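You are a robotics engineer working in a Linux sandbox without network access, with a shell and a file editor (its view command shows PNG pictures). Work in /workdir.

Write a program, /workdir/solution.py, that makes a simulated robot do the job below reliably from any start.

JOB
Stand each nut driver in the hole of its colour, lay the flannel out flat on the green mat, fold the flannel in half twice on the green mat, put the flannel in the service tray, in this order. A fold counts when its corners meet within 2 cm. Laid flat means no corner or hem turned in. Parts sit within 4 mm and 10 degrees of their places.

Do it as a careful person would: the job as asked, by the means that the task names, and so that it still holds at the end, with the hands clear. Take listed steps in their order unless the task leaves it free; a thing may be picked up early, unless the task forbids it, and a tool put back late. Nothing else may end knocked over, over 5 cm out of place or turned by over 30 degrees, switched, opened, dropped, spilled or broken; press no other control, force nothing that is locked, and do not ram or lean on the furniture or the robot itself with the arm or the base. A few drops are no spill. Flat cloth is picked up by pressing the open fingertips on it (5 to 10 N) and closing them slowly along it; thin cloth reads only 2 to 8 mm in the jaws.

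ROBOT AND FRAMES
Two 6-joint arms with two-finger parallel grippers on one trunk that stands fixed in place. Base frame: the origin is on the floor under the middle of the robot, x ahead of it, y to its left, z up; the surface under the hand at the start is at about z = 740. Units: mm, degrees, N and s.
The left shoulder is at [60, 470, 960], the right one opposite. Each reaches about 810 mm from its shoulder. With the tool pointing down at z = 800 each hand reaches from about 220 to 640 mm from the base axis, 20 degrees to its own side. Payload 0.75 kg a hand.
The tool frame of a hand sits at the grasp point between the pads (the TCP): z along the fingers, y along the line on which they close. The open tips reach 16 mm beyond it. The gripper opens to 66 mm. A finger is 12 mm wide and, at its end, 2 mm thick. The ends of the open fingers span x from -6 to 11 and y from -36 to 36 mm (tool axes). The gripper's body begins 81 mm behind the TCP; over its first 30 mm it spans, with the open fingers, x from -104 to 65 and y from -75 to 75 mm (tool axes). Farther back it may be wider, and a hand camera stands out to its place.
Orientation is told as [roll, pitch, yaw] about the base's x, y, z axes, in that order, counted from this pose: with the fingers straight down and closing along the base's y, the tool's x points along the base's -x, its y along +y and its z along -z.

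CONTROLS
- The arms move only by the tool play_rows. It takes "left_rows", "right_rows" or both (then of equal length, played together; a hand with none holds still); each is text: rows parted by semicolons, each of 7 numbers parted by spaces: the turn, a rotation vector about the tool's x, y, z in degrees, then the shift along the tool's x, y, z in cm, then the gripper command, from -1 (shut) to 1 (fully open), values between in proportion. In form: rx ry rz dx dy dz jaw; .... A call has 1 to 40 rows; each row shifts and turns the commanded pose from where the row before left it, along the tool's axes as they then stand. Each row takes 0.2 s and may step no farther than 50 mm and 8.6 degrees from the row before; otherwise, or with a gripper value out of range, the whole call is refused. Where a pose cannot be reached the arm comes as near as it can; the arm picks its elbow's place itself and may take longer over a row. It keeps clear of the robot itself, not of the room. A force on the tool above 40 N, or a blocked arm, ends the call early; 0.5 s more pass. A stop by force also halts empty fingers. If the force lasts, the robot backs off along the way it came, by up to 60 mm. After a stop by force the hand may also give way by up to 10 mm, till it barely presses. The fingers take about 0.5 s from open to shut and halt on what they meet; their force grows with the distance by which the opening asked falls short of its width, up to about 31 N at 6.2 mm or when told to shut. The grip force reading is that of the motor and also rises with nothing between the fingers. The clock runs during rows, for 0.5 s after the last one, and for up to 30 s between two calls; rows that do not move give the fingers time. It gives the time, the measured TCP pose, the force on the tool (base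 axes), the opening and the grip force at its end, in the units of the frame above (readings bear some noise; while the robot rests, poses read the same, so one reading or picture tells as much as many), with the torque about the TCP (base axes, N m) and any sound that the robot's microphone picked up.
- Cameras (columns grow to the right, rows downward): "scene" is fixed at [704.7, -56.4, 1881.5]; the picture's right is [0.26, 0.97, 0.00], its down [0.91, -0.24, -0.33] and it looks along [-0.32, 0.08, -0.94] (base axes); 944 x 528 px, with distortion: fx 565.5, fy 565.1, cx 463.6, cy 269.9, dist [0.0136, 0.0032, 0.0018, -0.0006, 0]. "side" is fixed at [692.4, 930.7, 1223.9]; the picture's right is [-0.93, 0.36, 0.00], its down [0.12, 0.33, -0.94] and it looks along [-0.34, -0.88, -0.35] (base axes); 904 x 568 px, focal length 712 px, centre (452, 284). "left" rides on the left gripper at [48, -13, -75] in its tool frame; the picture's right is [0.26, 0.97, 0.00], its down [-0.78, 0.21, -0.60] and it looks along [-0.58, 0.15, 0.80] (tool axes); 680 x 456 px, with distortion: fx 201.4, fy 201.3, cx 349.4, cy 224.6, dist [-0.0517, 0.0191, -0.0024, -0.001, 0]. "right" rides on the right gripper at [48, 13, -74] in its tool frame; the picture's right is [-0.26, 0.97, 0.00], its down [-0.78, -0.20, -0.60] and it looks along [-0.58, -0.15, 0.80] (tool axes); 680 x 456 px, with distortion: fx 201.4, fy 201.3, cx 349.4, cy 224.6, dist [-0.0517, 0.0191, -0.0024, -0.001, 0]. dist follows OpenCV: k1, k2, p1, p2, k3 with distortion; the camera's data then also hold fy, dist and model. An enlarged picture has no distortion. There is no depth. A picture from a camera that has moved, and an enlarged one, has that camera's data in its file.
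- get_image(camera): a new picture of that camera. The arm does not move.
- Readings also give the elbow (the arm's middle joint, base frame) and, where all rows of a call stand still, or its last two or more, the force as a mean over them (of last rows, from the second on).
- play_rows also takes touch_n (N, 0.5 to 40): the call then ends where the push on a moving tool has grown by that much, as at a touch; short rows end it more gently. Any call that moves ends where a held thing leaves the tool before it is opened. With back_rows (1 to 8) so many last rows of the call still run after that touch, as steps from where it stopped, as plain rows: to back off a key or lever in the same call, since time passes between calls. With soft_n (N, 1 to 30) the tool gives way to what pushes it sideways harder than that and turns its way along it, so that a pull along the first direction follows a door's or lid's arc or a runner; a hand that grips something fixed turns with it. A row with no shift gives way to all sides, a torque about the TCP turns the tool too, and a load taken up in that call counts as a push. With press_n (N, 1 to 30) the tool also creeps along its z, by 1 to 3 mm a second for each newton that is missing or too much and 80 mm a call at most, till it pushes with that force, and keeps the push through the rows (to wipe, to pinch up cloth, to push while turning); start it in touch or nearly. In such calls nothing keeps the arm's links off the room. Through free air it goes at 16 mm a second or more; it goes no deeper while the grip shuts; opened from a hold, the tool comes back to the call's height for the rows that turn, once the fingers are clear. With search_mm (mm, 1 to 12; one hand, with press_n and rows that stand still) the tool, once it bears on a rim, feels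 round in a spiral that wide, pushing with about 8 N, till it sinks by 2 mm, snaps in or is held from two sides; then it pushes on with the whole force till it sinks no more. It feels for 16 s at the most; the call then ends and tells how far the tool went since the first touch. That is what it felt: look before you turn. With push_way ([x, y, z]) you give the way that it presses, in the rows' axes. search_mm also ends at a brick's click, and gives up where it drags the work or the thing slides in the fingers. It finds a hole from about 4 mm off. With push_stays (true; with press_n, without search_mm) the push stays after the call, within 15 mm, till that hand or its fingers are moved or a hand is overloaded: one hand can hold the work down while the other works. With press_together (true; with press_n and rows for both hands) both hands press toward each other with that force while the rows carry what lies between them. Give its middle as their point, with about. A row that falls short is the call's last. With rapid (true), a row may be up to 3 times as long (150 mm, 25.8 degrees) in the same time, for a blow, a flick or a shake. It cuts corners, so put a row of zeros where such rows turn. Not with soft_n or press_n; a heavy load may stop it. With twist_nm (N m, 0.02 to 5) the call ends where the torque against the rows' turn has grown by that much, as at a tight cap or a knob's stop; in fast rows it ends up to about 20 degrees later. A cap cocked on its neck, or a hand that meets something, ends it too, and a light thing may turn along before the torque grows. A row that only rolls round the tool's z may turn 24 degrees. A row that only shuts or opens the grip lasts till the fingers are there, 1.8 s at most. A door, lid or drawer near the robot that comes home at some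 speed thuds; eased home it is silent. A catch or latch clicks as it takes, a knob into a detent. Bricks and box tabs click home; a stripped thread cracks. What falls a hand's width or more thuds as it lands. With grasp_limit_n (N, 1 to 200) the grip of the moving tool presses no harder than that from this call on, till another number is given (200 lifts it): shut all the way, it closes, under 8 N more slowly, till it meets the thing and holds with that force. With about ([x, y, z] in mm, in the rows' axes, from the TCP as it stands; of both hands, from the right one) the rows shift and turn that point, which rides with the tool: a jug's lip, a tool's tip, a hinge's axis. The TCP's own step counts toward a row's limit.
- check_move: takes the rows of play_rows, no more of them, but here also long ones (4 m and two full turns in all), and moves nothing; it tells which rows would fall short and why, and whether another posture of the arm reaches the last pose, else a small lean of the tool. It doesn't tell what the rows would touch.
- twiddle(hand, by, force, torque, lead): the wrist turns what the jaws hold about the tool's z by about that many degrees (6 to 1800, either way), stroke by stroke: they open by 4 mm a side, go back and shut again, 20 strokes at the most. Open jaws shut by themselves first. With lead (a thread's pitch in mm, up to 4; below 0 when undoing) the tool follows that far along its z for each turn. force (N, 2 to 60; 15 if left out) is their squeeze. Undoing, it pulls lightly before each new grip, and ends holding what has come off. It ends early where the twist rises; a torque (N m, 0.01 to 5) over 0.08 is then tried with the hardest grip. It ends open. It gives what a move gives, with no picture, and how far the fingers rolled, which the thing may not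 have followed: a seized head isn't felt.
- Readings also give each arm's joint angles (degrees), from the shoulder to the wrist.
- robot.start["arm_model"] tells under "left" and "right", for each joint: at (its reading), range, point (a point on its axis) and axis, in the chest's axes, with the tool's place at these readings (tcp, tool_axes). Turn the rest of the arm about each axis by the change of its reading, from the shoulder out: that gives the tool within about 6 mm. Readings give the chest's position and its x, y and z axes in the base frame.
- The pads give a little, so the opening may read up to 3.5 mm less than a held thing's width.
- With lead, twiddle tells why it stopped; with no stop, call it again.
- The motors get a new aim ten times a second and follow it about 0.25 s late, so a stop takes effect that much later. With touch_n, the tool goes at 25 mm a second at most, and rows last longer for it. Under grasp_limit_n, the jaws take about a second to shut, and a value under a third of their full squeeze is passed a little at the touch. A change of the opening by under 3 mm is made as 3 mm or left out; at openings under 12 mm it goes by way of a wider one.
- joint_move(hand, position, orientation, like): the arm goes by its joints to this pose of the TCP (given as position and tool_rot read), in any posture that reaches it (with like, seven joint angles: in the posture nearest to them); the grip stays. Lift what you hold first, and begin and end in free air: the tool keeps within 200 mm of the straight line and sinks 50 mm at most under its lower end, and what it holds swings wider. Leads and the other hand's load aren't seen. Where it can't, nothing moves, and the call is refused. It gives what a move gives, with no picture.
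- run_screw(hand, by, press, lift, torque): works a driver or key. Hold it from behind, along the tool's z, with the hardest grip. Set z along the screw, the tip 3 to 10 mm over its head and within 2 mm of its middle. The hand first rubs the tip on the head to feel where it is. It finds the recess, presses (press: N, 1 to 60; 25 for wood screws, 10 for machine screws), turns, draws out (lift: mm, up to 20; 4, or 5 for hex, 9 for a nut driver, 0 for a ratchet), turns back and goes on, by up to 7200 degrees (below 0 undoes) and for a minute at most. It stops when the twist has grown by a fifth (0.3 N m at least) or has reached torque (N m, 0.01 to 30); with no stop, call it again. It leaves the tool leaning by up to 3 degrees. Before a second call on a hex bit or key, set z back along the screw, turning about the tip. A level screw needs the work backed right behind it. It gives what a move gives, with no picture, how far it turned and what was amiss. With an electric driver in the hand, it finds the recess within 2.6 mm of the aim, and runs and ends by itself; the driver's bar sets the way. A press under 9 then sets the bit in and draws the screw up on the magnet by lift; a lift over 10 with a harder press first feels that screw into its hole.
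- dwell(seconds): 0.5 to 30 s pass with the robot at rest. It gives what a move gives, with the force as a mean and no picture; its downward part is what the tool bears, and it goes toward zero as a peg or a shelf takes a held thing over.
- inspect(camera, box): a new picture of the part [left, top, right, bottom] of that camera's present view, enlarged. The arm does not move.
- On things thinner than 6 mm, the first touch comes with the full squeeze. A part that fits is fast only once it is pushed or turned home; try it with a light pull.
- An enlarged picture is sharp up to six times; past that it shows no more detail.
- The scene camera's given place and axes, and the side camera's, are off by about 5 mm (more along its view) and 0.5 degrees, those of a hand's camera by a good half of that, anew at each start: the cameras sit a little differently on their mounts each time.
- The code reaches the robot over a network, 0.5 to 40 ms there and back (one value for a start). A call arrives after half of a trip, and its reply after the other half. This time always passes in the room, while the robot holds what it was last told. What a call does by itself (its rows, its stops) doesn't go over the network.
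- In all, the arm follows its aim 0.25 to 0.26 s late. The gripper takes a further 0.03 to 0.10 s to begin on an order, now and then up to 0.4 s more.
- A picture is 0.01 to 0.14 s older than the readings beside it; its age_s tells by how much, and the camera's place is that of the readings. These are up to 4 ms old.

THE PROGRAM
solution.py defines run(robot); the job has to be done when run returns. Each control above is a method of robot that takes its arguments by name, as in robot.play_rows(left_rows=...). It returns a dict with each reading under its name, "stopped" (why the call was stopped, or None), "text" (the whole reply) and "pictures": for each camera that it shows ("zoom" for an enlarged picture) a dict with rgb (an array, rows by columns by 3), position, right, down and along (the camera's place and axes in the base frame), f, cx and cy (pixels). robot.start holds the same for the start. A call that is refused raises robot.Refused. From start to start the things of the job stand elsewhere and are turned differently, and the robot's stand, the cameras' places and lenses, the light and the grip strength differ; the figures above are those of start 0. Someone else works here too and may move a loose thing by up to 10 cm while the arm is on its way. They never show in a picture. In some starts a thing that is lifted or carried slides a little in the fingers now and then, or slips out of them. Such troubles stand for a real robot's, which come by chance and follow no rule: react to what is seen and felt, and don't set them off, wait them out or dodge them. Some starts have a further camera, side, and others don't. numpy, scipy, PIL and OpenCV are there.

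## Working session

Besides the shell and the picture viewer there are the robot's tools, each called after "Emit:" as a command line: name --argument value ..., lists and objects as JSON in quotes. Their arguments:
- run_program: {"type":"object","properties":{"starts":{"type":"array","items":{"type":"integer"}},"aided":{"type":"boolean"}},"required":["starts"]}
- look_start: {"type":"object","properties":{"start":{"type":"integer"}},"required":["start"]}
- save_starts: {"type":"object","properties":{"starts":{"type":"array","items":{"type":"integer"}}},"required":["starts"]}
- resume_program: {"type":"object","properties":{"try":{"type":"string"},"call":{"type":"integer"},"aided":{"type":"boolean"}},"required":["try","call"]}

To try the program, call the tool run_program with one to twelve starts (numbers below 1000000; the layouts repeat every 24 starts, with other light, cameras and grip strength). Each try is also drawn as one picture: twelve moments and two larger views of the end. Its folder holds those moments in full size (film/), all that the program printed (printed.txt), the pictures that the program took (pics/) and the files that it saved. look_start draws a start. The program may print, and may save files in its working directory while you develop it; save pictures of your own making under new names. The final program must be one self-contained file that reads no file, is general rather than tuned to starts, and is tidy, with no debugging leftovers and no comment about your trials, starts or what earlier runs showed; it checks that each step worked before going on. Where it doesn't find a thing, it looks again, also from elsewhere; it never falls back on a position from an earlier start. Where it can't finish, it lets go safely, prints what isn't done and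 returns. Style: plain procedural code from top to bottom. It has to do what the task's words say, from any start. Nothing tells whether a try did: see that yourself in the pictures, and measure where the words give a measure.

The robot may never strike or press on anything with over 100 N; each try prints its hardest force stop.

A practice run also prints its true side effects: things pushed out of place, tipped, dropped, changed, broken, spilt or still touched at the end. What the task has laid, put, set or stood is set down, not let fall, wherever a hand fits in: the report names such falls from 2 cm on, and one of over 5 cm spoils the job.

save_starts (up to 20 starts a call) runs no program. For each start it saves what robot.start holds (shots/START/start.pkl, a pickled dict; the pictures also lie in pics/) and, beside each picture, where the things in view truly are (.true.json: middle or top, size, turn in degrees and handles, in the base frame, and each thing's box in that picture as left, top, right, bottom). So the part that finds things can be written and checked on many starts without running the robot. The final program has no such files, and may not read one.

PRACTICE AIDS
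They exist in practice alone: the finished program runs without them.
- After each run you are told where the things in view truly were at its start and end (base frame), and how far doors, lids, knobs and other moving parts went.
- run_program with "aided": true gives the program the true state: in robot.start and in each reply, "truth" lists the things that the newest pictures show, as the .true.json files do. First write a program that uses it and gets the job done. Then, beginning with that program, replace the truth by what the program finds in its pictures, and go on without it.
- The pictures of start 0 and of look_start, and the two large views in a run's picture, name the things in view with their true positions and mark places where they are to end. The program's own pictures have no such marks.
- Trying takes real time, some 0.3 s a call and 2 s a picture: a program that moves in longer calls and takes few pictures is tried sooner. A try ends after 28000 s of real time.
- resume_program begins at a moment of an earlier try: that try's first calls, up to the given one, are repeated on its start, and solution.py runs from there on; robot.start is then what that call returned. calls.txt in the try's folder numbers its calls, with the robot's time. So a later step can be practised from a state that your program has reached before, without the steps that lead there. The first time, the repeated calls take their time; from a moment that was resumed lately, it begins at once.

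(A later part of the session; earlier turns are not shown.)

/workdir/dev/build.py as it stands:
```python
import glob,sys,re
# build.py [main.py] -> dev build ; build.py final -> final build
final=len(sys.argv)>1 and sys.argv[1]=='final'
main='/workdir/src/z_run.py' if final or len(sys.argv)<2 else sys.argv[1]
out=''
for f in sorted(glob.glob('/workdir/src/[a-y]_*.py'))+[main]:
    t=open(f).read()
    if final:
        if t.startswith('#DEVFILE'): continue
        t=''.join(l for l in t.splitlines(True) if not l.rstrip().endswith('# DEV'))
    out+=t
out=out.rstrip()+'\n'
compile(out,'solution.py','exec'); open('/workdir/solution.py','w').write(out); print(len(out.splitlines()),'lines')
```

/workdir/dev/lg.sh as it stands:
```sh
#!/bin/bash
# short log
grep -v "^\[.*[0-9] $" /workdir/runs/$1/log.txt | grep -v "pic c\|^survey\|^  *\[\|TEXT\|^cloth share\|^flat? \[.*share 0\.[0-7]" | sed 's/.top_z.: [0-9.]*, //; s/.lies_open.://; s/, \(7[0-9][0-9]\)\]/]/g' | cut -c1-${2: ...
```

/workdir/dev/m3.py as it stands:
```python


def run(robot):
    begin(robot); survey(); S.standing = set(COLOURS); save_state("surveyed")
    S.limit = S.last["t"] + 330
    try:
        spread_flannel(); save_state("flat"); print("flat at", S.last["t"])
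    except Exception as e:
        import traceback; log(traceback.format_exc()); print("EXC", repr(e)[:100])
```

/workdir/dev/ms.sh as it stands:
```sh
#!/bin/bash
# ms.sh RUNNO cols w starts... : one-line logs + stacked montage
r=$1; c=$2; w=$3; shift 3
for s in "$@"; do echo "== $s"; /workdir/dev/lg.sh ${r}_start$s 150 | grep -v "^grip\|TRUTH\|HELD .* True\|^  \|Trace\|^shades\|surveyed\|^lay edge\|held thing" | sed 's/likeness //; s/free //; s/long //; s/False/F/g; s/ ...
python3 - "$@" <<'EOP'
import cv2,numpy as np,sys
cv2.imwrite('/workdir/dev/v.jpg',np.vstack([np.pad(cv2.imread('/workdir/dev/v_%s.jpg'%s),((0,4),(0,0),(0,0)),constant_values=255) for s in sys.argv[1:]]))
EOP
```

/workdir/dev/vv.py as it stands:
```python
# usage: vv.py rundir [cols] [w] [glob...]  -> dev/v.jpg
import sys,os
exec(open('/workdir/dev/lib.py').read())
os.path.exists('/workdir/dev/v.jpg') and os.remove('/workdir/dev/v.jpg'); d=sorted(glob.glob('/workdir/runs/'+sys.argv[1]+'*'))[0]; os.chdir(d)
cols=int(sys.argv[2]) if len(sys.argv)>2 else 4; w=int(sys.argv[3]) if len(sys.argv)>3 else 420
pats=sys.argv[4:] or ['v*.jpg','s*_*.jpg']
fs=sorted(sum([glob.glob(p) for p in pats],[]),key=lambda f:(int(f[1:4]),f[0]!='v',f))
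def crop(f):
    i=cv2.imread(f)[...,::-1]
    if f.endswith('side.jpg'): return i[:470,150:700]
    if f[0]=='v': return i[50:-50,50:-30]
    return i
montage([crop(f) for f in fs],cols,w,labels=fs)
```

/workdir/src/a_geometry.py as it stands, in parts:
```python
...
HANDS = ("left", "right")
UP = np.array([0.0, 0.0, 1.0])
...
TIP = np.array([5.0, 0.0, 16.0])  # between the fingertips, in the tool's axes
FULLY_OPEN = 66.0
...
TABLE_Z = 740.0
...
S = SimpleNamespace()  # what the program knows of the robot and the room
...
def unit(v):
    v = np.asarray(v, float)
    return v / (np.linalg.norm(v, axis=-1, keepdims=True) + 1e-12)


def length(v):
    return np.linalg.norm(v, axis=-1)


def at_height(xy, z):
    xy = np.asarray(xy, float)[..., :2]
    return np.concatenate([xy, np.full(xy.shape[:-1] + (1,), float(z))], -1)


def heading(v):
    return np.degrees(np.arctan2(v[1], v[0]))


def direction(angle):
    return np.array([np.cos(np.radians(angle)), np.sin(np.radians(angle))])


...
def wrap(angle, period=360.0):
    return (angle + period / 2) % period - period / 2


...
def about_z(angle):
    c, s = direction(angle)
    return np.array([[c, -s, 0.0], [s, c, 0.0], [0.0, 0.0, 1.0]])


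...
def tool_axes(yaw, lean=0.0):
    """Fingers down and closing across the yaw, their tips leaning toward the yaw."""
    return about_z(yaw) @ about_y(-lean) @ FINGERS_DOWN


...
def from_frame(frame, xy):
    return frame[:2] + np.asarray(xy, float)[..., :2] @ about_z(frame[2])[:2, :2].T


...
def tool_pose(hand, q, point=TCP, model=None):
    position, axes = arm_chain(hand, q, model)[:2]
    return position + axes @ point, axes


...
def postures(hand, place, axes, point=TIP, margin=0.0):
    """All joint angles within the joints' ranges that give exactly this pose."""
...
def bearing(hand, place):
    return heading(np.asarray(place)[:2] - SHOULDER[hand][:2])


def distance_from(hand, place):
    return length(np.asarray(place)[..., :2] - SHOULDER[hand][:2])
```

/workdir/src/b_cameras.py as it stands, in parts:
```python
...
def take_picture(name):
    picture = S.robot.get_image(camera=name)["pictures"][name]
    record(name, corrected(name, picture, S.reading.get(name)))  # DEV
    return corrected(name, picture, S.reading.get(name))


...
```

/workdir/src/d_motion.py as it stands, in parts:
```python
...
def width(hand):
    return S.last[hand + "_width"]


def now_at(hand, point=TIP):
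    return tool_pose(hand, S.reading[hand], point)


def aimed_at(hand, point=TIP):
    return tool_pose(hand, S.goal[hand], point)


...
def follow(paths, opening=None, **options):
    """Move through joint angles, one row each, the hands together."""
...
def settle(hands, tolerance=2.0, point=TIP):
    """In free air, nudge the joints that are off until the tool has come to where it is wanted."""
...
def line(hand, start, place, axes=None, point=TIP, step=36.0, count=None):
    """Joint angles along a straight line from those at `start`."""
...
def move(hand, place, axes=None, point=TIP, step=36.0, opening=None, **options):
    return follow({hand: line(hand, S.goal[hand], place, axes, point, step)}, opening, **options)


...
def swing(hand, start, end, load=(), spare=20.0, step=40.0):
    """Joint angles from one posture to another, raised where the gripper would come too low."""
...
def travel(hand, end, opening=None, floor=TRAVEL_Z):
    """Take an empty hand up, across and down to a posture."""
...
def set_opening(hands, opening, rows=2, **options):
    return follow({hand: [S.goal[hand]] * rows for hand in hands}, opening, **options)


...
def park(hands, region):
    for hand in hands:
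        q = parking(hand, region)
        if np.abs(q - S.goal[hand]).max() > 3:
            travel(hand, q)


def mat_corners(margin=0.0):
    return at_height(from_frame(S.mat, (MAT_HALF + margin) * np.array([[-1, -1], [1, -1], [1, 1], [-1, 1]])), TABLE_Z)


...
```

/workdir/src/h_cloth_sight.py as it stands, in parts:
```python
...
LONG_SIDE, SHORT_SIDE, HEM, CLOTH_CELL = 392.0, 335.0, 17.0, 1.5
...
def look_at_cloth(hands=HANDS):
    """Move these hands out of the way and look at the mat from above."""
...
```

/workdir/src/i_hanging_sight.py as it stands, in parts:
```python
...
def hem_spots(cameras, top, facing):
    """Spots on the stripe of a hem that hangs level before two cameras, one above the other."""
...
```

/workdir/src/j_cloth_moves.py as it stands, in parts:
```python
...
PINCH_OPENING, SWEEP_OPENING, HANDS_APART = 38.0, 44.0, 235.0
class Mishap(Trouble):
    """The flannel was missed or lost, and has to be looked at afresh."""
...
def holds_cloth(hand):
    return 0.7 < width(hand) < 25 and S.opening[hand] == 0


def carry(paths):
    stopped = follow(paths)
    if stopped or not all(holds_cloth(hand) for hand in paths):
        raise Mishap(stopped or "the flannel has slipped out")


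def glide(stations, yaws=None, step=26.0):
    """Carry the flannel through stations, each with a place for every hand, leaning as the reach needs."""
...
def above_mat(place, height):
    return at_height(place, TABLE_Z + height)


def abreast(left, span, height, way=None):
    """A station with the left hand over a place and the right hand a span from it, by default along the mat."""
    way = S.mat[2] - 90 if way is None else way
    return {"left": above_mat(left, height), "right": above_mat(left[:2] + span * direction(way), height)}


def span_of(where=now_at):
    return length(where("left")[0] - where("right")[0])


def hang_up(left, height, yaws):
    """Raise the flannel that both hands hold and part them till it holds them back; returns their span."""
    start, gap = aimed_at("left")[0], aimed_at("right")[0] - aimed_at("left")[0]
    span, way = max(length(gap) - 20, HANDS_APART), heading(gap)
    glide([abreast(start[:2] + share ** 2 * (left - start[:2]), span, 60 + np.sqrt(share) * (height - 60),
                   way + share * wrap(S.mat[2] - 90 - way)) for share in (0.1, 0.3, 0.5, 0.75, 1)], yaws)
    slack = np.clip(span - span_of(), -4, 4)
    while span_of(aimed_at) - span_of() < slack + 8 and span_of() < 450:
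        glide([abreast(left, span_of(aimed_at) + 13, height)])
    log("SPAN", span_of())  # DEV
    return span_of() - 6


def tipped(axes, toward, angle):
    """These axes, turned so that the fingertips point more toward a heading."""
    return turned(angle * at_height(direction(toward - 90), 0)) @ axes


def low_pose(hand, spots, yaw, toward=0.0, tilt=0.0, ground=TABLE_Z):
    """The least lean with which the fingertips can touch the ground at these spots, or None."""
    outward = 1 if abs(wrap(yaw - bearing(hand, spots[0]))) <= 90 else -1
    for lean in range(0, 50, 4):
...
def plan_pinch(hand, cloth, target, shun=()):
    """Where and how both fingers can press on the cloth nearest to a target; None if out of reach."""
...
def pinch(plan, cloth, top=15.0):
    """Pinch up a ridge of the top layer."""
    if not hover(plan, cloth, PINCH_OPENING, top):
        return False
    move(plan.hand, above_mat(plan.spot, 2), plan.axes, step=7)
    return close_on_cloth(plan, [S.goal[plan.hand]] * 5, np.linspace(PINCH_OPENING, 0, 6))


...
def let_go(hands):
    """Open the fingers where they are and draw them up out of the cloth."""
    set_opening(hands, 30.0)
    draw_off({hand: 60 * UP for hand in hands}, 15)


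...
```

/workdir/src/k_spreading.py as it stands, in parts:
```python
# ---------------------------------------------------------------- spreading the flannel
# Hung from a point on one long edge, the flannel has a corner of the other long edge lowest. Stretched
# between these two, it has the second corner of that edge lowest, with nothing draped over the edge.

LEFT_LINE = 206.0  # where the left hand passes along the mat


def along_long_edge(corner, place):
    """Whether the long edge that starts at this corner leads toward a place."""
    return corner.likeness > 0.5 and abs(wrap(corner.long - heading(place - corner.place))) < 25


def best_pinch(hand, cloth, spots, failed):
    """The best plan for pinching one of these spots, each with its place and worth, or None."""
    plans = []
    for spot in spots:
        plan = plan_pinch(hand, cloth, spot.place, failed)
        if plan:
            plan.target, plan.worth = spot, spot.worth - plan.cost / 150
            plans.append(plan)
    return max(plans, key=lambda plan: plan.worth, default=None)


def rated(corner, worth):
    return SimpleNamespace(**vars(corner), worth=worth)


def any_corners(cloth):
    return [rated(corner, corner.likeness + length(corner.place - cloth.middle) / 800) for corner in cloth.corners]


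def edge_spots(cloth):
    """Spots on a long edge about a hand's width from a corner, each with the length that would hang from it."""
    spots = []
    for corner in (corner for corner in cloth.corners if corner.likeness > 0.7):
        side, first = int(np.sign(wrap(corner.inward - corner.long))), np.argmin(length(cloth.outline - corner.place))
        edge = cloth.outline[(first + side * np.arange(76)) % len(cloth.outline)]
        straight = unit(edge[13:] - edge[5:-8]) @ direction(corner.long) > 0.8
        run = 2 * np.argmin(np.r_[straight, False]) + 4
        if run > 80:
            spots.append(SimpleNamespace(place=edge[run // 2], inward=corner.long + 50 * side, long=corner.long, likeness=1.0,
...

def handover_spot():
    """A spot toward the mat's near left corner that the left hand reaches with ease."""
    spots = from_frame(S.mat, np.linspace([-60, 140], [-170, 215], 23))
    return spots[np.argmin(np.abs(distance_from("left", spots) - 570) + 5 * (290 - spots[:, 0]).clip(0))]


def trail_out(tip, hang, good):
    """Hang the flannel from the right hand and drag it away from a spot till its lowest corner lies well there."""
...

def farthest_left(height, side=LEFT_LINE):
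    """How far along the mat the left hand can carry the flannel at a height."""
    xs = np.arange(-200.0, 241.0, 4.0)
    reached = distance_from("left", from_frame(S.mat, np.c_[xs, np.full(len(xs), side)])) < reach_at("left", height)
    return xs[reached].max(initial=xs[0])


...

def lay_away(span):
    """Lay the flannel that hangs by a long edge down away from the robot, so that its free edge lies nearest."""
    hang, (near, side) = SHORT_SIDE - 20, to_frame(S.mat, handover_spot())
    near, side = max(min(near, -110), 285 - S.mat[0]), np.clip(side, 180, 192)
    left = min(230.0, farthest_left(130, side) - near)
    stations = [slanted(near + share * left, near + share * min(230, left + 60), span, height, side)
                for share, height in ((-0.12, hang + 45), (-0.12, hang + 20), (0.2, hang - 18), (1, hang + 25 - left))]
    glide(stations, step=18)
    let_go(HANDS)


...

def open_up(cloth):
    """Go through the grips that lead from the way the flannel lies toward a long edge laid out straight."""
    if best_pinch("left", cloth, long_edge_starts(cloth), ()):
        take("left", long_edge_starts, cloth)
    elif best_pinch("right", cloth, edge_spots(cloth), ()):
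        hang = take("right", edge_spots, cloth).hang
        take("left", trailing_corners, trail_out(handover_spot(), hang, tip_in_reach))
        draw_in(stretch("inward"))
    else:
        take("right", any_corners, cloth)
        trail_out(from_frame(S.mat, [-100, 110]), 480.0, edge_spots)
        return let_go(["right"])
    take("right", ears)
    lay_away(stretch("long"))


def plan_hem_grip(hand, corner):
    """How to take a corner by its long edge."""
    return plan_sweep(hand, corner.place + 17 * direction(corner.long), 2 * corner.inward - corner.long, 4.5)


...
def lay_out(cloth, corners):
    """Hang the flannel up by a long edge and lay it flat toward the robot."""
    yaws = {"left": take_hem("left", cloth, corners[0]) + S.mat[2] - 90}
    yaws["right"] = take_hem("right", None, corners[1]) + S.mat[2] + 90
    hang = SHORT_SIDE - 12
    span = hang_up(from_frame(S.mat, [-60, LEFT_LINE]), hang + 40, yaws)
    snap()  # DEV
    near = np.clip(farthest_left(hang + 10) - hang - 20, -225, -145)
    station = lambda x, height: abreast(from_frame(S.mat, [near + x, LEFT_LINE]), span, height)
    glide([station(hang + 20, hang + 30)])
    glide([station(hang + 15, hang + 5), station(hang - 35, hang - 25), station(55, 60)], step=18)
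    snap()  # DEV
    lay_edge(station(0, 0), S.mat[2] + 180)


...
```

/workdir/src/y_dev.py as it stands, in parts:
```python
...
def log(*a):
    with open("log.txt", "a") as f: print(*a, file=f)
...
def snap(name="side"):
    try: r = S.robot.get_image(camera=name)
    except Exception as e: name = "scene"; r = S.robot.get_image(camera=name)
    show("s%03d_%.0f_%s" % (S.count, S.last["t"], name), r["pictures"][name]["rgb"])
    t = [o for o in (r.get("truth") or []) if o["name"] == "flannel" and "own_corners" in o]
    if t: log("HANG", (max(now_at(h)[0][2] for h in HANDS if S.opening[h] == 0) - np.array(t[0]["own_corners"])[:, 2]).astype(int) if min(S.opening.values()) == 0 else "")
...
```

View /workdir/dev/v.jpg

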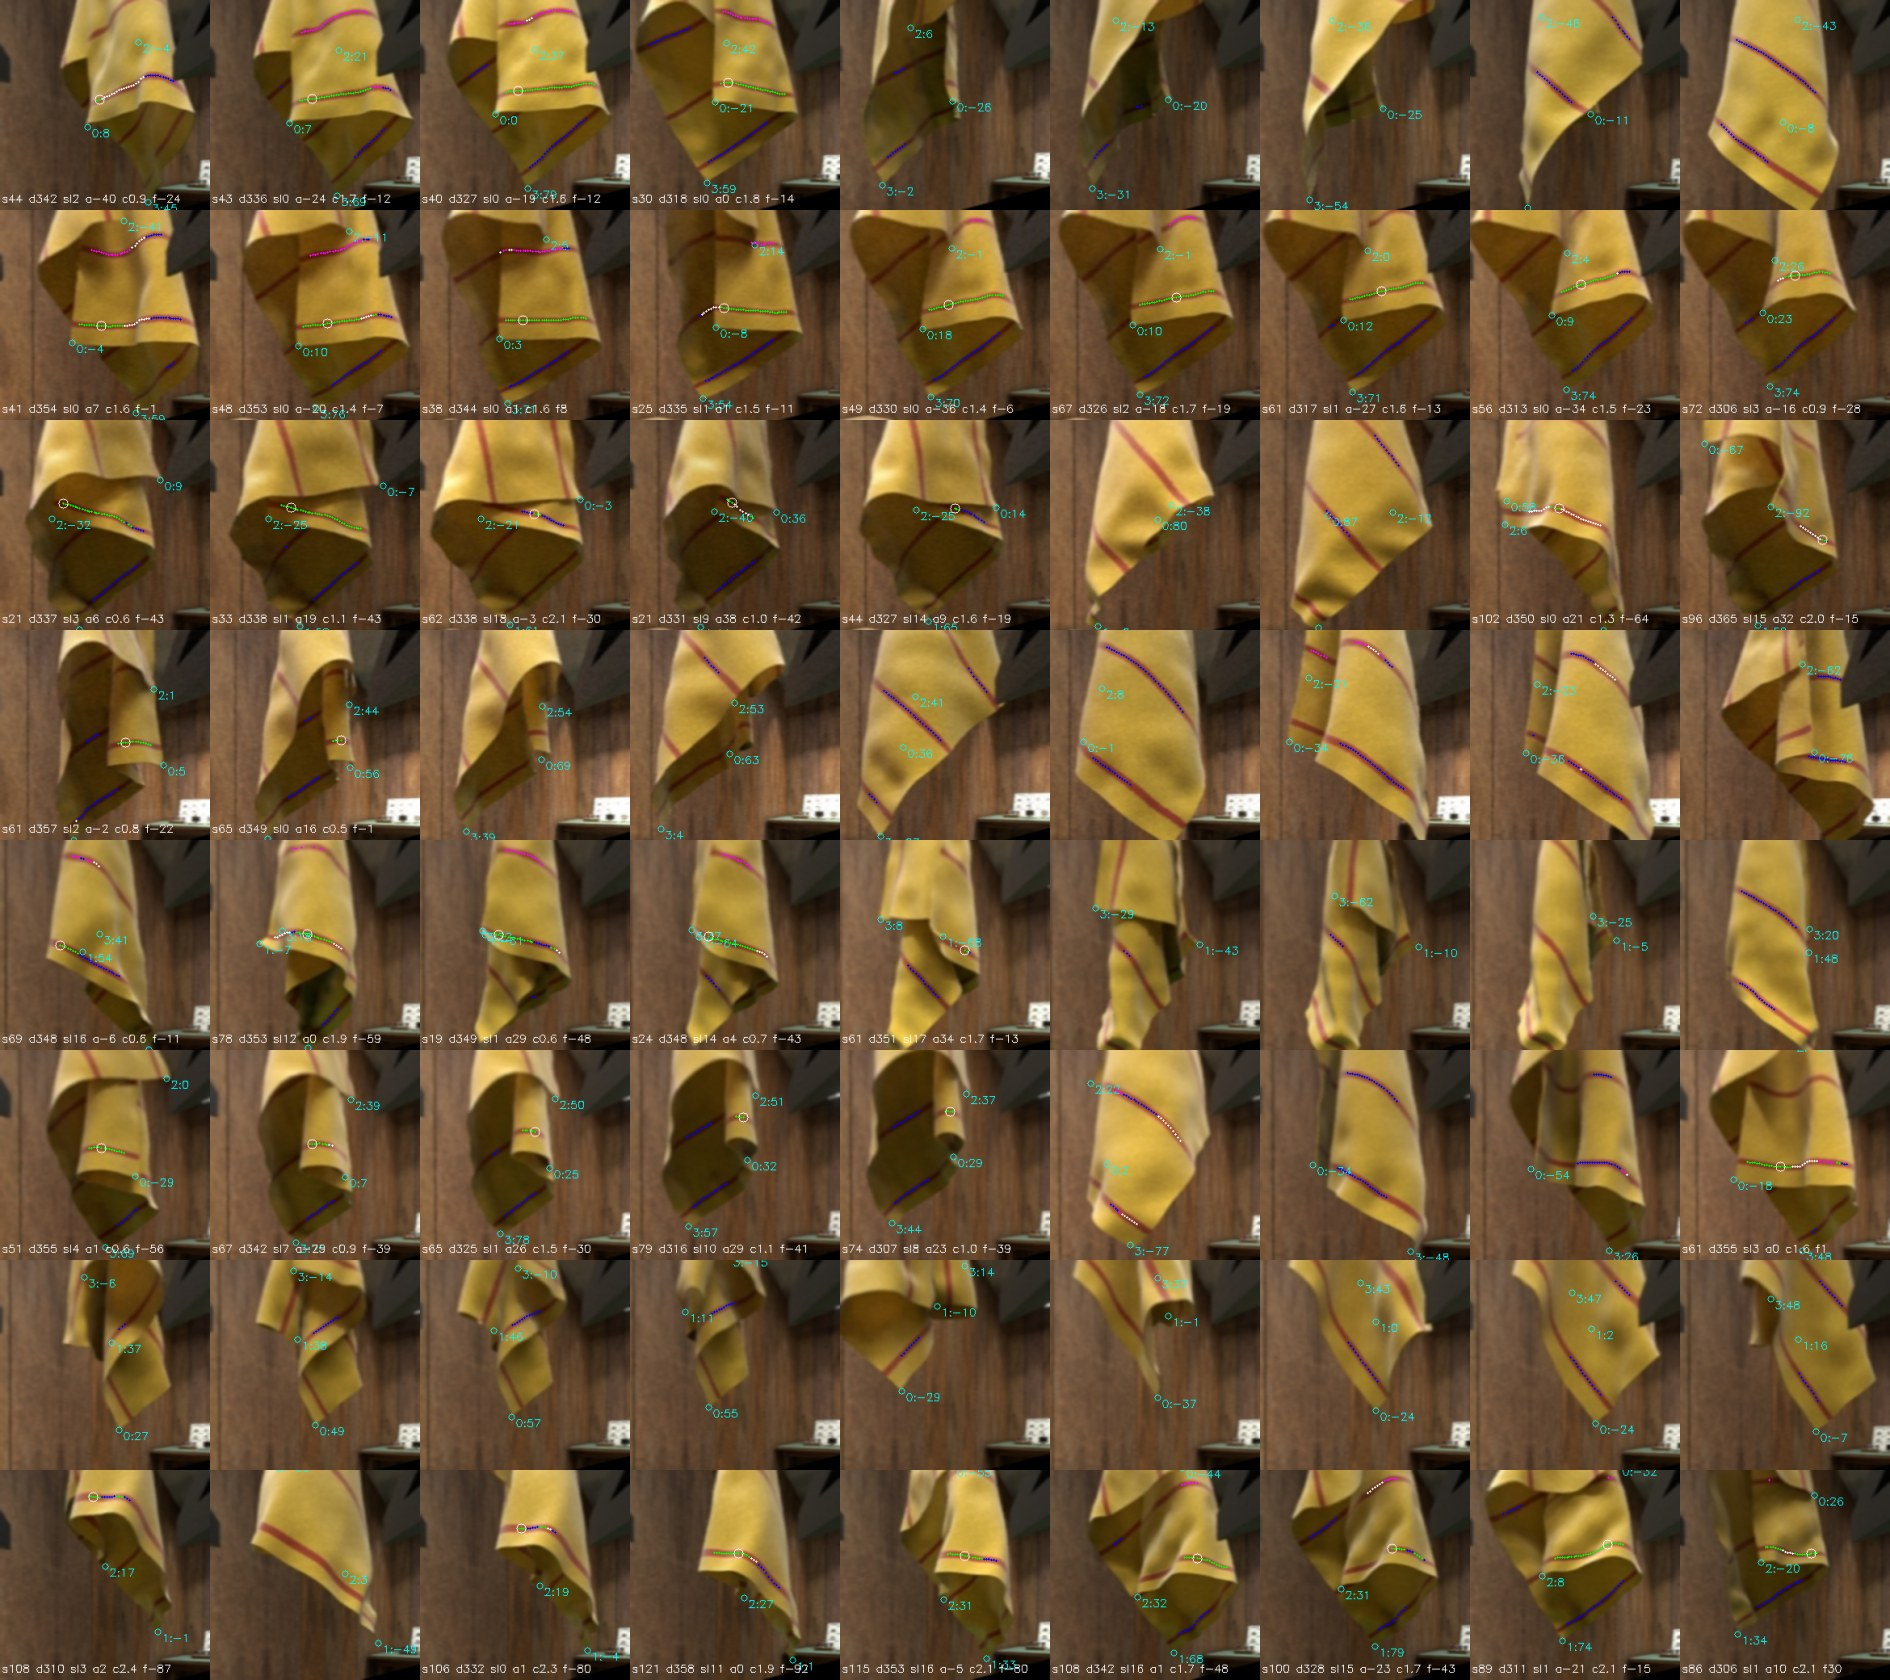

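```bash
cd /workdir; cp src/k_spreading.py dev/old_k2.py; python3 - <<'E'
p='src/j_cloth_moves.py'; t=open(p).read()
t=t.replace('''def carry(paths):
    stopped = follow(paths)
    if stopped or not all(holds_cloth(hand) for hand in paths):
        raise Mishap(stopped or "the flannel has slipped out")
''','''def carry(paths):
    stopped = follow(paths)
    if stopped:
        raise Mishap(stopped)
''')
a=t.index('def hang_up'); b=t.index('def tipped')
t=t[:a]+'''def hang_up(left, height, yaws):
    """Raise the flannel that both hands hold, till it hangs between them along the mat."""
    start, gap = aimed_at("left")[0], aimed_at("right")[0] - aimed_at("left")[0]
    span, way = max(length(gap) - 20, HANDS_APART), heading(gap)
    glide([abreast(start[:2] + share ** 2 * (left - start[:2]), span, 60 + np.sqrt(share) * (height - 60),
                   way + share * wrap(S.mat[2] - 90 - way)) for share in (0.1, 0.3, 0.5, 0.75, 1)], yaws)


def stretch():
    """Part the hands till the flannel holds them back; returns the span at which it is just straight."""
    left = aimed_at("left")[0]
    slack = np.clip(span_of(aimed_at) - span_of(), -4, 4)
    while span_of(aimed_at) - span_of() < slack + 8:
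        if span_of() > LONG_SIDE + 45:
            raise Mishap("the flannel does not hang between the hands")
        glide([abreast(left, span_of(aimed_at) + 13, left[2] - TABLE_Z)])
    log("SPAN", span_of()); snap()  # DEV
    return span_of() - 6


'''+t[b:]
open(p,'w').write(t)

p='src/k_spreading.py'; t=open(p).read()
keep=lambda a,b: t[t.index('def '+a):t.index('def '+b)]
new='''

# ---------------------------------------------------------------- spreading the flannel
# Hung from a corner, the flannel has a stretch of its far hem level, next to the far end of a long edge.
# Stretched between these two, it hangs flat, with the other long edge free.

LEFT_LINE = 206.0  # where the left hand passes along the mat
HANGING_Z = 1390.0


def take_corner(cloth):
    """With the right hand, pinch the flannel where it looks most like a true corner."""
    failed = []
    for _ in range(5):
        plans = []
        for corner in cloth.corners + [SimpleNamespace(place=cloth.middle, likeness=-0.5)]:
            plan = plan_pinch("right", cloth, corner.place, failed)
            if plan:
                plans.append((corner.likeness + length(corner.place - cloth.middle) / 800 - plan.cost / 100, plan))
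        if not plans:
            break
        log("take worth %.2f cost %.0f" % (max(w for w, _ in plans), max(plans, key=lambda rated: rated[0])[1].cost))  # DEV
        plan = max(plans, key=lambda rated: rated[0])[1]
        if pinch(plan, cloth, 75.0 if cloth.share < 0.35 else 35.0):
            return
        cloth, failed = look_at_cloth(), failed + [plan.yaw]
    raise Mishap("the right hand could not pinch the flannel")


def hanging_spot():
    """A spot well inside the mat over which both hands can work."""
    local = np.stack(np.mgrid[-110:1:10, -110:201:10], -1).reshape(-1, 2)
    spots = from_frame(S.mat, local)
    return spots[np.argmin(distance_from("right", spots) + 3 * (distance_from("left", spots) - 720).clip(0)
                           + 2 * (330 - spots[:, 0]).clip(0) + (local - [-20, 0]) ** 2 @ [0.01, 0.004])]


def pointing(hand, place, lean, twist):
    """The posture at a place with the fingers leaning away from the shoulder, or None."""
    options = postures(hand, place, tool_axes(bearing(hand, place), lean) @ about_z(-twist), TIP, 1)
    return next((q for q in options if abs(q[3]) < 90 and q[2] > 28), None)


def roll_to(hand, angle):
    """Turn the wrist's last joint, and let the flannel come to rest."""
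    q = np.r_[S.goal[hand][:5], angle]
    carry({hand: list(np.linspace(S.goal[hand], q, int(abs(angle - S.goal[hand][5]) / 8) + 2)) + [q] * 4})


def sight_hem(stands, steepest):
    """Look from both stands of the left hand for the best spot on a level hem; None unless it is seen twice."""
    top, cameras, found = now_at("right")[0], [take_picture("left")], None
    facing = bearing("left", top)
    for _ in range(4):
        stands.reverse()
        follow({"left": line("left", S.goal["left"], *tool_pose("left", stands[0], TIP), step=20) + [stands[0]]})
        cameras.append(take_picture("left"))
        spots = [spot for spot in hem_spots(sorted(cameras[-2:], key=lambda camera: camera["position"][2]), top, facing)
                 if spot.slope < steepest and abs(spot.slant) < 35 and spot.contrast > 0.4 and 285 < spot.depth < 395]
        before, found = found, min(spots, key=lambda spot: spot.depth + spot.slope + 0.2 * abs(spot.slant), default=None)
        if found is None:
            return None
        log("hem", found.place, "depth %.0f slope %.0f slant %.0f contrast %.1f" % (found.depth, found.slope, found.slant, found.contrast))  # DEV
        if before and min(length(spot.place - before.place) for spot in spots) < 5:
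            return found
    return None


def grip_hem(spot):
    """From below, get the left hand's fingers round a hanging hem and shut them; returns whether they hold it."""
    forward = at_height(direction(bearing("left", spot.place)), 0)
    options = (pointing("left", spot.place + 8 * (forward + UP), lean, 90) for lean in range(135, 109, -5))
    q = next((q for q in options if q is not None), None)
    if q is None:
        return False
    place, axes = tool_pose("left", q, TIP)
    before = line("left", q, place - 65 * axes[:, 2])[-1]
    follow({"left": swing("left", S.goal["left"], before)}, 44.0)
    settle(["left"], 2.0)
    move("left", place, axes, step=14)
    set_opening(["left"], 0.0, 3)
    move("left", place - 45 * forward, step=14)
    log("HELD hem", holds_cloth("left"), width("left"), "lean %.0f" % np.degrees(np.arccos(-axes[2, 2]))); snap(); take_picture("left")  # DEV
    return holds_cloth("left")


def catch_hem():
    """Hang the flannel from the right hand and turn it till the left hand can take its level hem."""
    spot = hanging_spot()
    top, facing = at_height(spot, HANGING_Z), bearing("left", spot)
    roll = 160.0 * np.sign(S.goal["right"][5])
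    glide([{"right": above_mat(aimed_at("right")[0], 200)}, {"right": top}], {"right": bearing("right", spot) - 0.9 * roll})
    stands = [pointing("left", at_height(spot - 200 * direction(facing), HANGING_Z - depth), 97, 0) for depth in (400, 350)]
    travel("left", stands[0], FULLY_OPEN, 930)
    settle(["left"], 4.0)
    for turn, share in enumerate(np.r_[1:-1.1:-0.25, -0.6:1.1:0.4]):
        roll_to("right", share * roll)
        hem = sight_hem(stands, 12 if turn < 9 else 22)
        if hem and grip_hem(hem):
            return True
        if hem:
            move("left", aimed_at("left")[0] - at_height(50 * direction(facing), 30), opening=FULLY_OPEN)
            follow({"left": swing("left", S.goal["left"], stands[0])})
    snap()  # DEV
    return False


def trail_out():
    """Draw the flannel that hangs from the right hand along the mat, so that its lowest corner lies bare."""
    park(["left"], mat_corners(10))
    start, end = from_frame(S.mat, [[-20, 130], [-40, -170]])
    start = end + unit(start - end) * min(300, 300 - (distance_from("right", start) - 640))
    glide([{"right": above_mat(start, 500)}, {"right": above_mat(0.8 * start + 0.2 * end, 420)}, {"right": above_mat(end, 130)}])
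    let_go(["right"])


'''+keep('farthest_left','draw_in')+'''def handover_spot():
    """A spot toward the mat's near left corner that the left hand reaches with ease."""
    spots = from_frame(S.mat, np.linspace([-60, 140], [-170, 215], 23))
    return spots[np.argmin(np.abs(distance_from("left", spots) - 570) + 5 * (290 - spots[:, 0]).clip(0))]


'''+keep('lay_away','stretch')+'''def open_up(cloth):
    """Get a long edge of the flannel to lie straight on the near side of the mat."""
    take_corner(cloth)
    if not catch_hem():
        return trail_out()
    end = abreast(from_frame(S.mat, [-90, LEFT_LINE - 10]), 290, 390)
    halfway = {hand: (aimed_at(hand)[0] + end[hand]) / 2 for hand in HANDS}
    halfway["right"] += 60 * unit(halfway["right"] - halfway["left"])
    glide([halfway, end])
    lay_away(stretch())


def along_long_edge(corner, place):
    """Whether the long edge that starts at this corner leads toward a place."""
    return corner.likeness > 0.5 and abs(wrap(corner.long - heading(place - corner.place))) < 25


'''+t[t.index('def plan_hem_grip'):]
new=new.replace('''    span = hang_up(from_frame(S.mat, [-60, LEFT_LINE]), hang + 40, yaws)
    snap()  # DEV
''','''    hang_up(from_frame(S.mat, [-60, LEFT_LINE]), hang + 40, yaws)
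    span = stretch()
''')
open(p,'w').write(new)

p='src/y_dev.py'; t=open(p).read()
t+='''
def hem_view(name):
    pass
'''
E
sed -i 's/S.limit = S.last\["t"\] + 330/S.limit = S.last["t"] + 200/' dev/m3.py; python3 dev/build.py dev/m3.py
```

```text
2025 lines
```

Emit:
run_program --starts '[0,3,7,10,14]' --aided true

```text
start 0: the program ran to its end; ended at 292 s after 202 calls; force stops 0; side effects: none; picture: runs/031_start0/film.png
truly, at the start (base frame, mm): service tray middle [413.0, 282.0, 769.0], turned -90.0 degrees; red nut driver middle [393.0, 213.0, 756.0], turned -90.0 degrees; orange nut driver middle [393.0, 397.0, 756.0], turned -90.0 degrees; yellow nut driver middle [393.0, 167.0, 756.0], turned -90.0 degrees; green nut driver middle [393.0, 305.0, 756.0], turned -90.0 degrees; blue nut driver middle [394.0, 351.0, 756.0], turned -90.0 degrees; black nut driver middle [393.0, 259.0, 756.0], turned -90.0 degrees; flannel middle [411.0, -124.0, 763.0], its own corners [[483.0, -144.0, 743.0], [396.0, -236.0, 744.0], [305.0, -163.0, 741.0], [476.0, -35.0, 741.0]], 19% lying open; green mat top [440.0, -128.0, 740.0], turned -90.0 degrees; service tray top [392.0, 282.0, 746.0], turned -90.0 degrees
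truly, at the end (base frame, mm): service tray middle [413.0, 282.0, 769.0], turned -90.0 degrees; red nut driver middle [393.0, 213.0, 756.0], turned -90.0 degrees; orange nut driver middle [393.0, 397.0, 756.0], turned -90.0 degrees; yellow nut driver middle [393.0, 167.0, 756.0], turned -90.0 degrees; green nut driver middle [393.0, 305.0, 756.0], turned -90.0 degrees; blue nut driver middle [394.0, 351.0, 756.0], turned -90.0 degrees; black nut driver middle [393.0, 259.0, 756.0], turned -90.0 degrees; flannel middle [433.0, -203.0, 750.0], its own corners [[385.0, -94.0, 741.0], [386.0, -315.0, 752.0], [434.0, -188.0, 742.0], [483.0, -76.0, 741.0]], 34% lying open; green mat top [440.0, -128.0, 740.0], turned -90.0 degrees; service tray top [392.0, 282.0, 746.0], turned -90.0 degrees; folded blue work t-shirt middle [463.0, 621.0, 769.0], turned -89.0 degrees; folded blue work t-shirt middle [480.0, 626.0, 749.0], turned -91.0 degrees
EXC Trouble('the flannel could not be laid flat')

start 3: the program ran to its end; ended at 262 s after 156 calls; force stops 0; side effects: none; picture: runs/031_start3/film.png
truly, at the start (base frame, mm): service tray middle [463.0, 332.0, 769.0], turned -90.0 degrees; red nut driver middle [444.0, 263.0, 756.0], turned -90.0 degrees; orange nut driver middle [443.0, 447.0, 756.0], turned -90.0 degrees; yellow nut driver middle [443.0, 217.0, 756.0], turned -90.0 degrees; green nut driver middle [443.0, 355.0, 756.0], turned -90.0 degrees; blue nut driver middle [444.0, 401.0, 756.0], turned -90.0 degrees; black nut driver middle [443.0, 309.0, 756.0], turned -90.0 degrees; flannel middle [478.0, -79.0, 763.0], its own corners [[552.0, -91.0, 741.0], [474.0, -187.0, 743.0], [370.0, -134.0, 741.0], [547.0, 18.0,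 741.0]], 20% lying open; green mat top [490.0, -78.0, 740.0], turned -90.0 degrees; service tray top [442.0, 332.0, 746.0], turned -90.0 degrees
truly, at the end (base frame, mm): service tray middle [463.0, 332.0, 769.0], turned -90.0 degrees; red nut driver middle [444.0, 263.0, 756.0], turned -90.0 degrees; orange nut driver middle [443.0, 447.0, 756.0], turned -90.0 degrees; yellow nut driver middle [443.0, 217.0, 756.0], turned -90.0 degrees; green nut driver middle [443.0, 355.0, 756.0], turned -90.0 degrees; blue nut driver middle [444.0, 401.0, 756.0], turned -90.0 degrees; black nut driver middle [443.0, 309.0, 756.0], turned -90.0 degrees; flannel middle [493.0, -38.0, 741.0], its own corners [[663.0, 156.0, 741.0], [651.0, -238.0, 741.0], [325.0, -226.0, 741.0], [327.0, 152.0, 742.0]], 99% lying open; green mat top [490.0, -78.0, 740.0], turned -90.0 degrees; service tray top [442.0, 332.0, 746.0], turned -90.0 degrees; folded blue work t-shirt middle [514.0, 671.0, 769.0], turned -89.0 degrees; folded blue work t-shirt middle [531.0, 676.0, 749.0], turned -91.0 degrees
EXC Trouble('the flannel could not be laid flat')

start 7: the program ran to its end; ended at 316 s after 187 calls; force stops 0; side effects: none; picture: runs/031_start7/film.png
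truly, at the start (base frame, mm): service tray middle [563.0, 232.0, 769.0], turned -90.0 degrees; red nut driver middle [544.0, 163.0, 756.0], turned -90.0 degrees; orange nut driver middle [543.0, 347.0, 756.0], turned -90.0 degrees; yellow nut driver middle [543.0, 117.0, 756.0], turned -90.0 degrees; green nut driver middle [543.0, 255.0, 756.0], turned -90.0 degrees; blue nut driver middle [544.0, 301.0, 756.0], turned -90.0 degrees; black nut driver middle [543.0, 209.0, 756.0], turned -90.0 degrees; flannel middle [482.0, -147.0, 761.0], its own corners [[569.0, -154.0, 754.0], [513.0, -261.0, 742.0], [412.0, -246.0, 741.0], [516.0, -48.0, 741.0]], 21% lying open; green mat top [590.0, -178.0, 740.0], turned -90.0 degrees; service tray top [542.0, 232.0, 746.0], turned -90.0 degrees
truly, at the end (base frame, mm): service tray middle [563.0, 232.0, 769.0], turned -90.0 degrees; red nut driver middle [544.0, 163.0, 756.0], turned -90.0 degrees; orange nut driver middle [543.0, 347.0, 756.0], turned -90.0 degrees; yellow nut driver middle [543.0, 117.0, 756.0], turned -90.0 degrees; green nut driver middle [543.0, 255.0, 756.0], turned -90.0 degrees; blue nut driver middle [544.0, 301.0, 756.0], turned -90.0 degrees; black nut driver middle [543.0, 209.0, 756.0], turned -90.0 degrees; flannel middle [579.0, -135.0, 744.0], its own corners [[637.0, 50.0, 743.0], [714.0, -247.0, 750.0], [473.0, -324.0, 741.0], [486.0, 56.0, 741.0]], 70% lying open; green mat top [590.0, -178.0, 740.0], turned -90.0 degrees; service tray top [542.0, 232.0, 746.0], turned -90.0 degrees; folded blue work t-shirt middle [614.0, 571.0, 769.0], turned -89.0 degrees
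EXC Trouble('the flannel could not be laid flat')

start 10: the program ran to its end; ended at 325 s after 201 calls; force stops 0; side effects: none; picture: runs/031_start10/film.png
truly, at the start (base frame, mm): service tray middle [463.0, 32.0, 769.0], turned -90.0 degrees; red nut driver middle [444.0, -37.0, 756.0], turned -90.0 degrees; orange nut driver middle [443.0, 147.0, 756.0], turned -90.0 degrees; yellow nut driver middle [443.0, -83.0, 756.0], turned -90.0 degrees; green nut driver middle [443.0, 55.0, 756.0], turned -90.0 degrees; blue nut driver middle [444.0, 101.0, 756.0], turned -90.0 degrees; black nut driver middle [443.0, 9.0, 756.0], turned -90.0 degrees; flannel middle [393.0, -332.0, 762.0], its own corners [[470.0, -333.0, 747.0], [412.0, -445.0, 743.0], [319.0, -423.0, 741.0], [443.0, -247.0, 754.0]], 19% lying open; green mat top [490.0, -378.0, 740.0], turned -90.0 degrees; service tray top [442.0, 32.0, 746.0], turned -90.0 degrees; folded blue work t-shirt middle [514.0, 371.0, 769.0], turned -89.0 degrees; folded blue work t-shirt middle [531.0, 376.0, 749.0], turned -91.0 degrees
truly, at the end (base frame, mm): service tray middle [463.0, 32.0, 769.0], turned -90.0 degrees; red nut driver middle [444.0, -37.0, 756.0], turned -90.0 degrees; orange nut driver middle [443.0, 147.0, 756.0], turned -90.0 degrees; yellow nut driver middle [443.0, -83.0, 756.0], turned -90.0 degrees; green nut driver middle [443.0, 55.0, 756.0], turned -90.0 degrees; blue nut driver middle [444.0, 101.0, 756.0], turned -90.0 degrees; black nut driver middle [443.0, 9.0, 756.0], turned -90.0 degrees; flannel middle [491.0, -346.0, 745.0], its own corners [[464.0, -174.0, 742.0], [527.0, -534.0, 764.0], [369.0, -539.0, 741.0], [380.0, -148.0, 742.0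]], 58% lying open; green mat top [490.0, -378.0, 740.0], turned -90.0 degrees; service tray top [442.0, 32.0, 746.0], turned -90.0 degrees; folded blue work t-shirt middle [514.0, 371.0, 769.0], turned -89.0 degrees; folded blue work t-shirt middle [531.0, 376.0, 749.0], turned -91.0 degrees
EXC Trouble('the flannel could not be laid flat')

start 14: the program ran to its end; ended at 288 s after 174 calls; force stops 0; side effects: none; picture: runs/031_start14/film.png
truly, at the start (base frame, mm): service tray middle [363.0, 432.0, 769.0], turned -90.0 degrees; red nut driver middle [344.0, 363.0, 756.0], turned -90.0 degrees; orange nut driver middle [343.0, 547.0, 756.0], turned -90.0 degrees; yellow nut driver middle [343.0, 317.0, 756.0], turned -90.0 degrees; green nut driver middle [343.0, 455.0, 756.0], turned -90.0 degrees; blue nut driver middle [344.0, 501.0, 756.0], turned -90.0 degrees; black nut driver middle [343.0, 409.0, 756.0], turned -90.0 degrees; flannel middle [311.0, 74.0, 761.0], its own corners [[391.0, 57.0, 741.0], [316.0, -38.0, 742.0], [217.0, -1.0, 741.0], [365.0, 175.0, 741.0]], 20% lying open; green mat top [390.0, 22.0, 740.0], turned -90.0 degrees; service tray top [342.0, 432.0, 746.0], turned -90.0 degrees
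truly, at the end (base frame, mm): service tray middle [363.0, 432.0, 769.0], turned -90.0 degrees; red nut driver middle [344.0, 363.0, 756.0], turned -90.0 degrees; orange nut driver middle [343.0, 547.0, 756.0], turned -90.0 degrees; yellow nut driver middle [343.0, 317.0, 756.0], turned -90.0 degrees; green nut driver middle [343.0, 455.0, 756.0], turned -90.0 degrees; blue nut driver middle [344.0, 501.0, 756.0], turned -90.0 degrees; black nut driver middle [343.0, 409.0, 756.0], turned -90.0 degrees; flannel middle [469.0, 38.0, 743.0], its own corners [[494.0, -162.0, 742.0], [495.0, 222.0, 743.0], [364.0, 239.0, 741.0], [321.0, -139.0, 741.0]], 70% lying open; green mat top [390.0, 22.0, 740.0], turned -90.0 degrees; service tray top [342.0, 432.0, 746.0], turned -90.0 degrees; folded blue work t-shirt middle [414.0, 771.0, 769.0], turned -89.0 degrees; folded blue work t-shirt middle [431.0, 776.0, 749.0], turned -91.0 degrees
EXC Trouble('the flannel could not be laid flat')
```

```bash
cd /workdir; set -f; PATS='v*.jpg s*_*.jpg' dev/ms.sh 031 11 170 0 3 7 10 14
```

```text
== 0
round0 t 69.8;worth 0.81 cost 28;hem [ 340.8 -199.  1073.2] depth 320 slope 6 slant -9 contrast 0.9;hem [ 358.3 -187.2 1063.5] depth 330 slope 15 slant -8 contrast 1.6;hem [ 368.7 -187.1 1066.2] depth 328 slope 12 slant 1 contrast 1.4;hem [ 373.4 -176.5 1064. ] depth 330 slope 11 slant 5 contrast 1.3;hem [ 373.9 -177.3 1064.3] depth 330 slope 13 slant 0 contrast 0.8;HANG [479 298   7 325];[ 213  152.6] | r [ 356.6 -240.  1283.2];SPAN 318.7;HANG [191 300   1  -4];round1 t 174.5;worth 0.88 cost 30;HELD pinch F 0.0;worth 0.93 cost 31;HANG [329   0 301 475];round2 t 291.7;<run_path>.Trouble: the flannel could not be laid flat;;
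== 3
round0 t 67.6;worth 0.87 cost 27;hem [ 411.3 -135.7 1050.5] depth 335 slope 1 slant 11 contrast 0.8;hem [ 416.8 -130.  1050. ] depth 335 slope 1 slant -0 contrast 1.1;HANG [353  39 246 446];[ 158  116.6] | r [ 419.4 -197.9 1291.9];SPAN 301.9;HANG [-26  29 109 249];round1 t 138.9;worth 0.87 cost 31;hem [ 441.3 -105.  1070.6] depth 316 slope 11 slant 14 contrast 1.1;hem [ 446.7 -111.6 1073.3] depth 313 slope 7 slant 3 contrast 1.2;hem [ 446.4 -109.7 1072.4] depth 314 slope 4 slant -4 contrast 1.2;HANG [330  18 292 457];[ 287  188.7] | r [ 413.1 -199.2 1278.3] e[;SPAN 327.0;HANG [-25   8 322 279];round2 t 213.0;SPAN 344.7;HANG [317 306 -11 -13];HANG [ 56  56  -9 -15];HANG [ 10  10  -9 -14];round3 t 262.0;<run_path>.Trouble: the flannel could not be laid flat;;
== 7
round0 t 69.1;worth 0.75 cost 28;hem [ 440.7 -125.2 1032.5] depth 357 slope 0 slant 34 contrast 1.0;hem [ 456.   -90.2 1029.4] depth 359 slope 3 slant -2 contrast 0.5;hem [ 453.8  -87.4 1028.1] depth 361 slope 4 slant -3 contrast 0.5;HANG [380   2 239 469];SPAN 360.8;HANG [-22  12 265 292];round1 t 139.5;worth 0.80 cost 31;hem [ 448.   -56.9 1089.9] depth 305 slope 4 slant -18 contrast 0.6;hem [ 451.1  -60.1 1091.8] depth 303 slope 3 slant -18 contrast 0.4;HANG [442 256  15 307];SPAN 354.0;HANG [208 278  23  46];round2 t 202.8;worth 0.93 cost 35;HELD pinch F 0.0;worth 0.88 cost 31;HELD pinch F 0.0;worth 0.94 cost 32;hem [ 476.7  -83.6 1056.4] depth 337 slope 4 slant -32 contrast 1.2;hem [ 476.1  -77.  1064.1] depth 329 slope 10 slant -21 contrast 1.2;hem [ 475.   -75.8 1063.6] depth 329 slope 3 slant -32 contrast 1.2;HANG [344 -13 195 369];SPAN 303.0;HANG [-20 -19 269 302];round3 t 315.6;<run_path>.Trouble: the flannel could not be laid flat;;
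== 10
round0 t 79.2;worth 0.72 cost 29;hem [ 309.7 -181.7 1046. ] depth 356 slope 1 slant 3 contrast 0.5;hem [ 335.1 -159.6 1042.1] depth 357 slope 4 slant -18 contrast 0.7;hem [ 330.9 -156.2 1040.3] depth 359 slope 7 slant -19 contrast 0.7;HANG [379  23 250 476];SPAN 366.3;HANG [ 30  41 271 256];round1 t 149.9;worth 0.99 cost 28;hem [ 319.5 -124.9 1047.1] depth 359 slope 3 slant 14 contrast 1.0;hem [ 398.7 -157.  1059.3] depth 340 slope 0 slant -31 contrast 1.1;hem [ 388.6 -151.8 1056.4] depth 343 slope 0 slant -30 contrast 1.1;hem [ 370.7 -152.2 1057.1] depth 342 slope 1 slant -30 contrast 0.5;HANG [482 298  22 350];SPAN 305.0;HANG [242 285  14  32];round2 t 252.2;worth 0.95 cost 29;hem [ 398.9 -186.6 1058.9] depth 336 slope 4 slant -34 contrast 1.5;hem [ 381.6 -185.5 1059.6] depth 335 slope 5 slant -33 contrast 0.7;HANG [352   3 280 474];SPAN 342.4;HANG [  2  17 296 274];round3 t 325.3;<run_path>.Trouble: the flannel could not be laid flat;;
== 14
round0 t 68.3;worth 0.77 cost 38;HELD pinch F 0.0;worth 0.70 cost 43;HANG [457 282   5 327];round1 t 200.1;worth 0.74 cost 10;HELD pinch F 0.0;worth 0.39 cost 34;hem [ 379.5  -50.  1056.1] depth 346 slope 1 slant -31 contrast 1.9;hem [ 371.3  -51.7 1055.3] depth 345 slope 0 slant -26 contrast 1.1;HANG [ 14 361 459 257];SPAN 360.1;HANG [ 11 -28 274 283];round2 t 287.8;<run_path>.Trouble: the flannel could not be laid flat;;
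```

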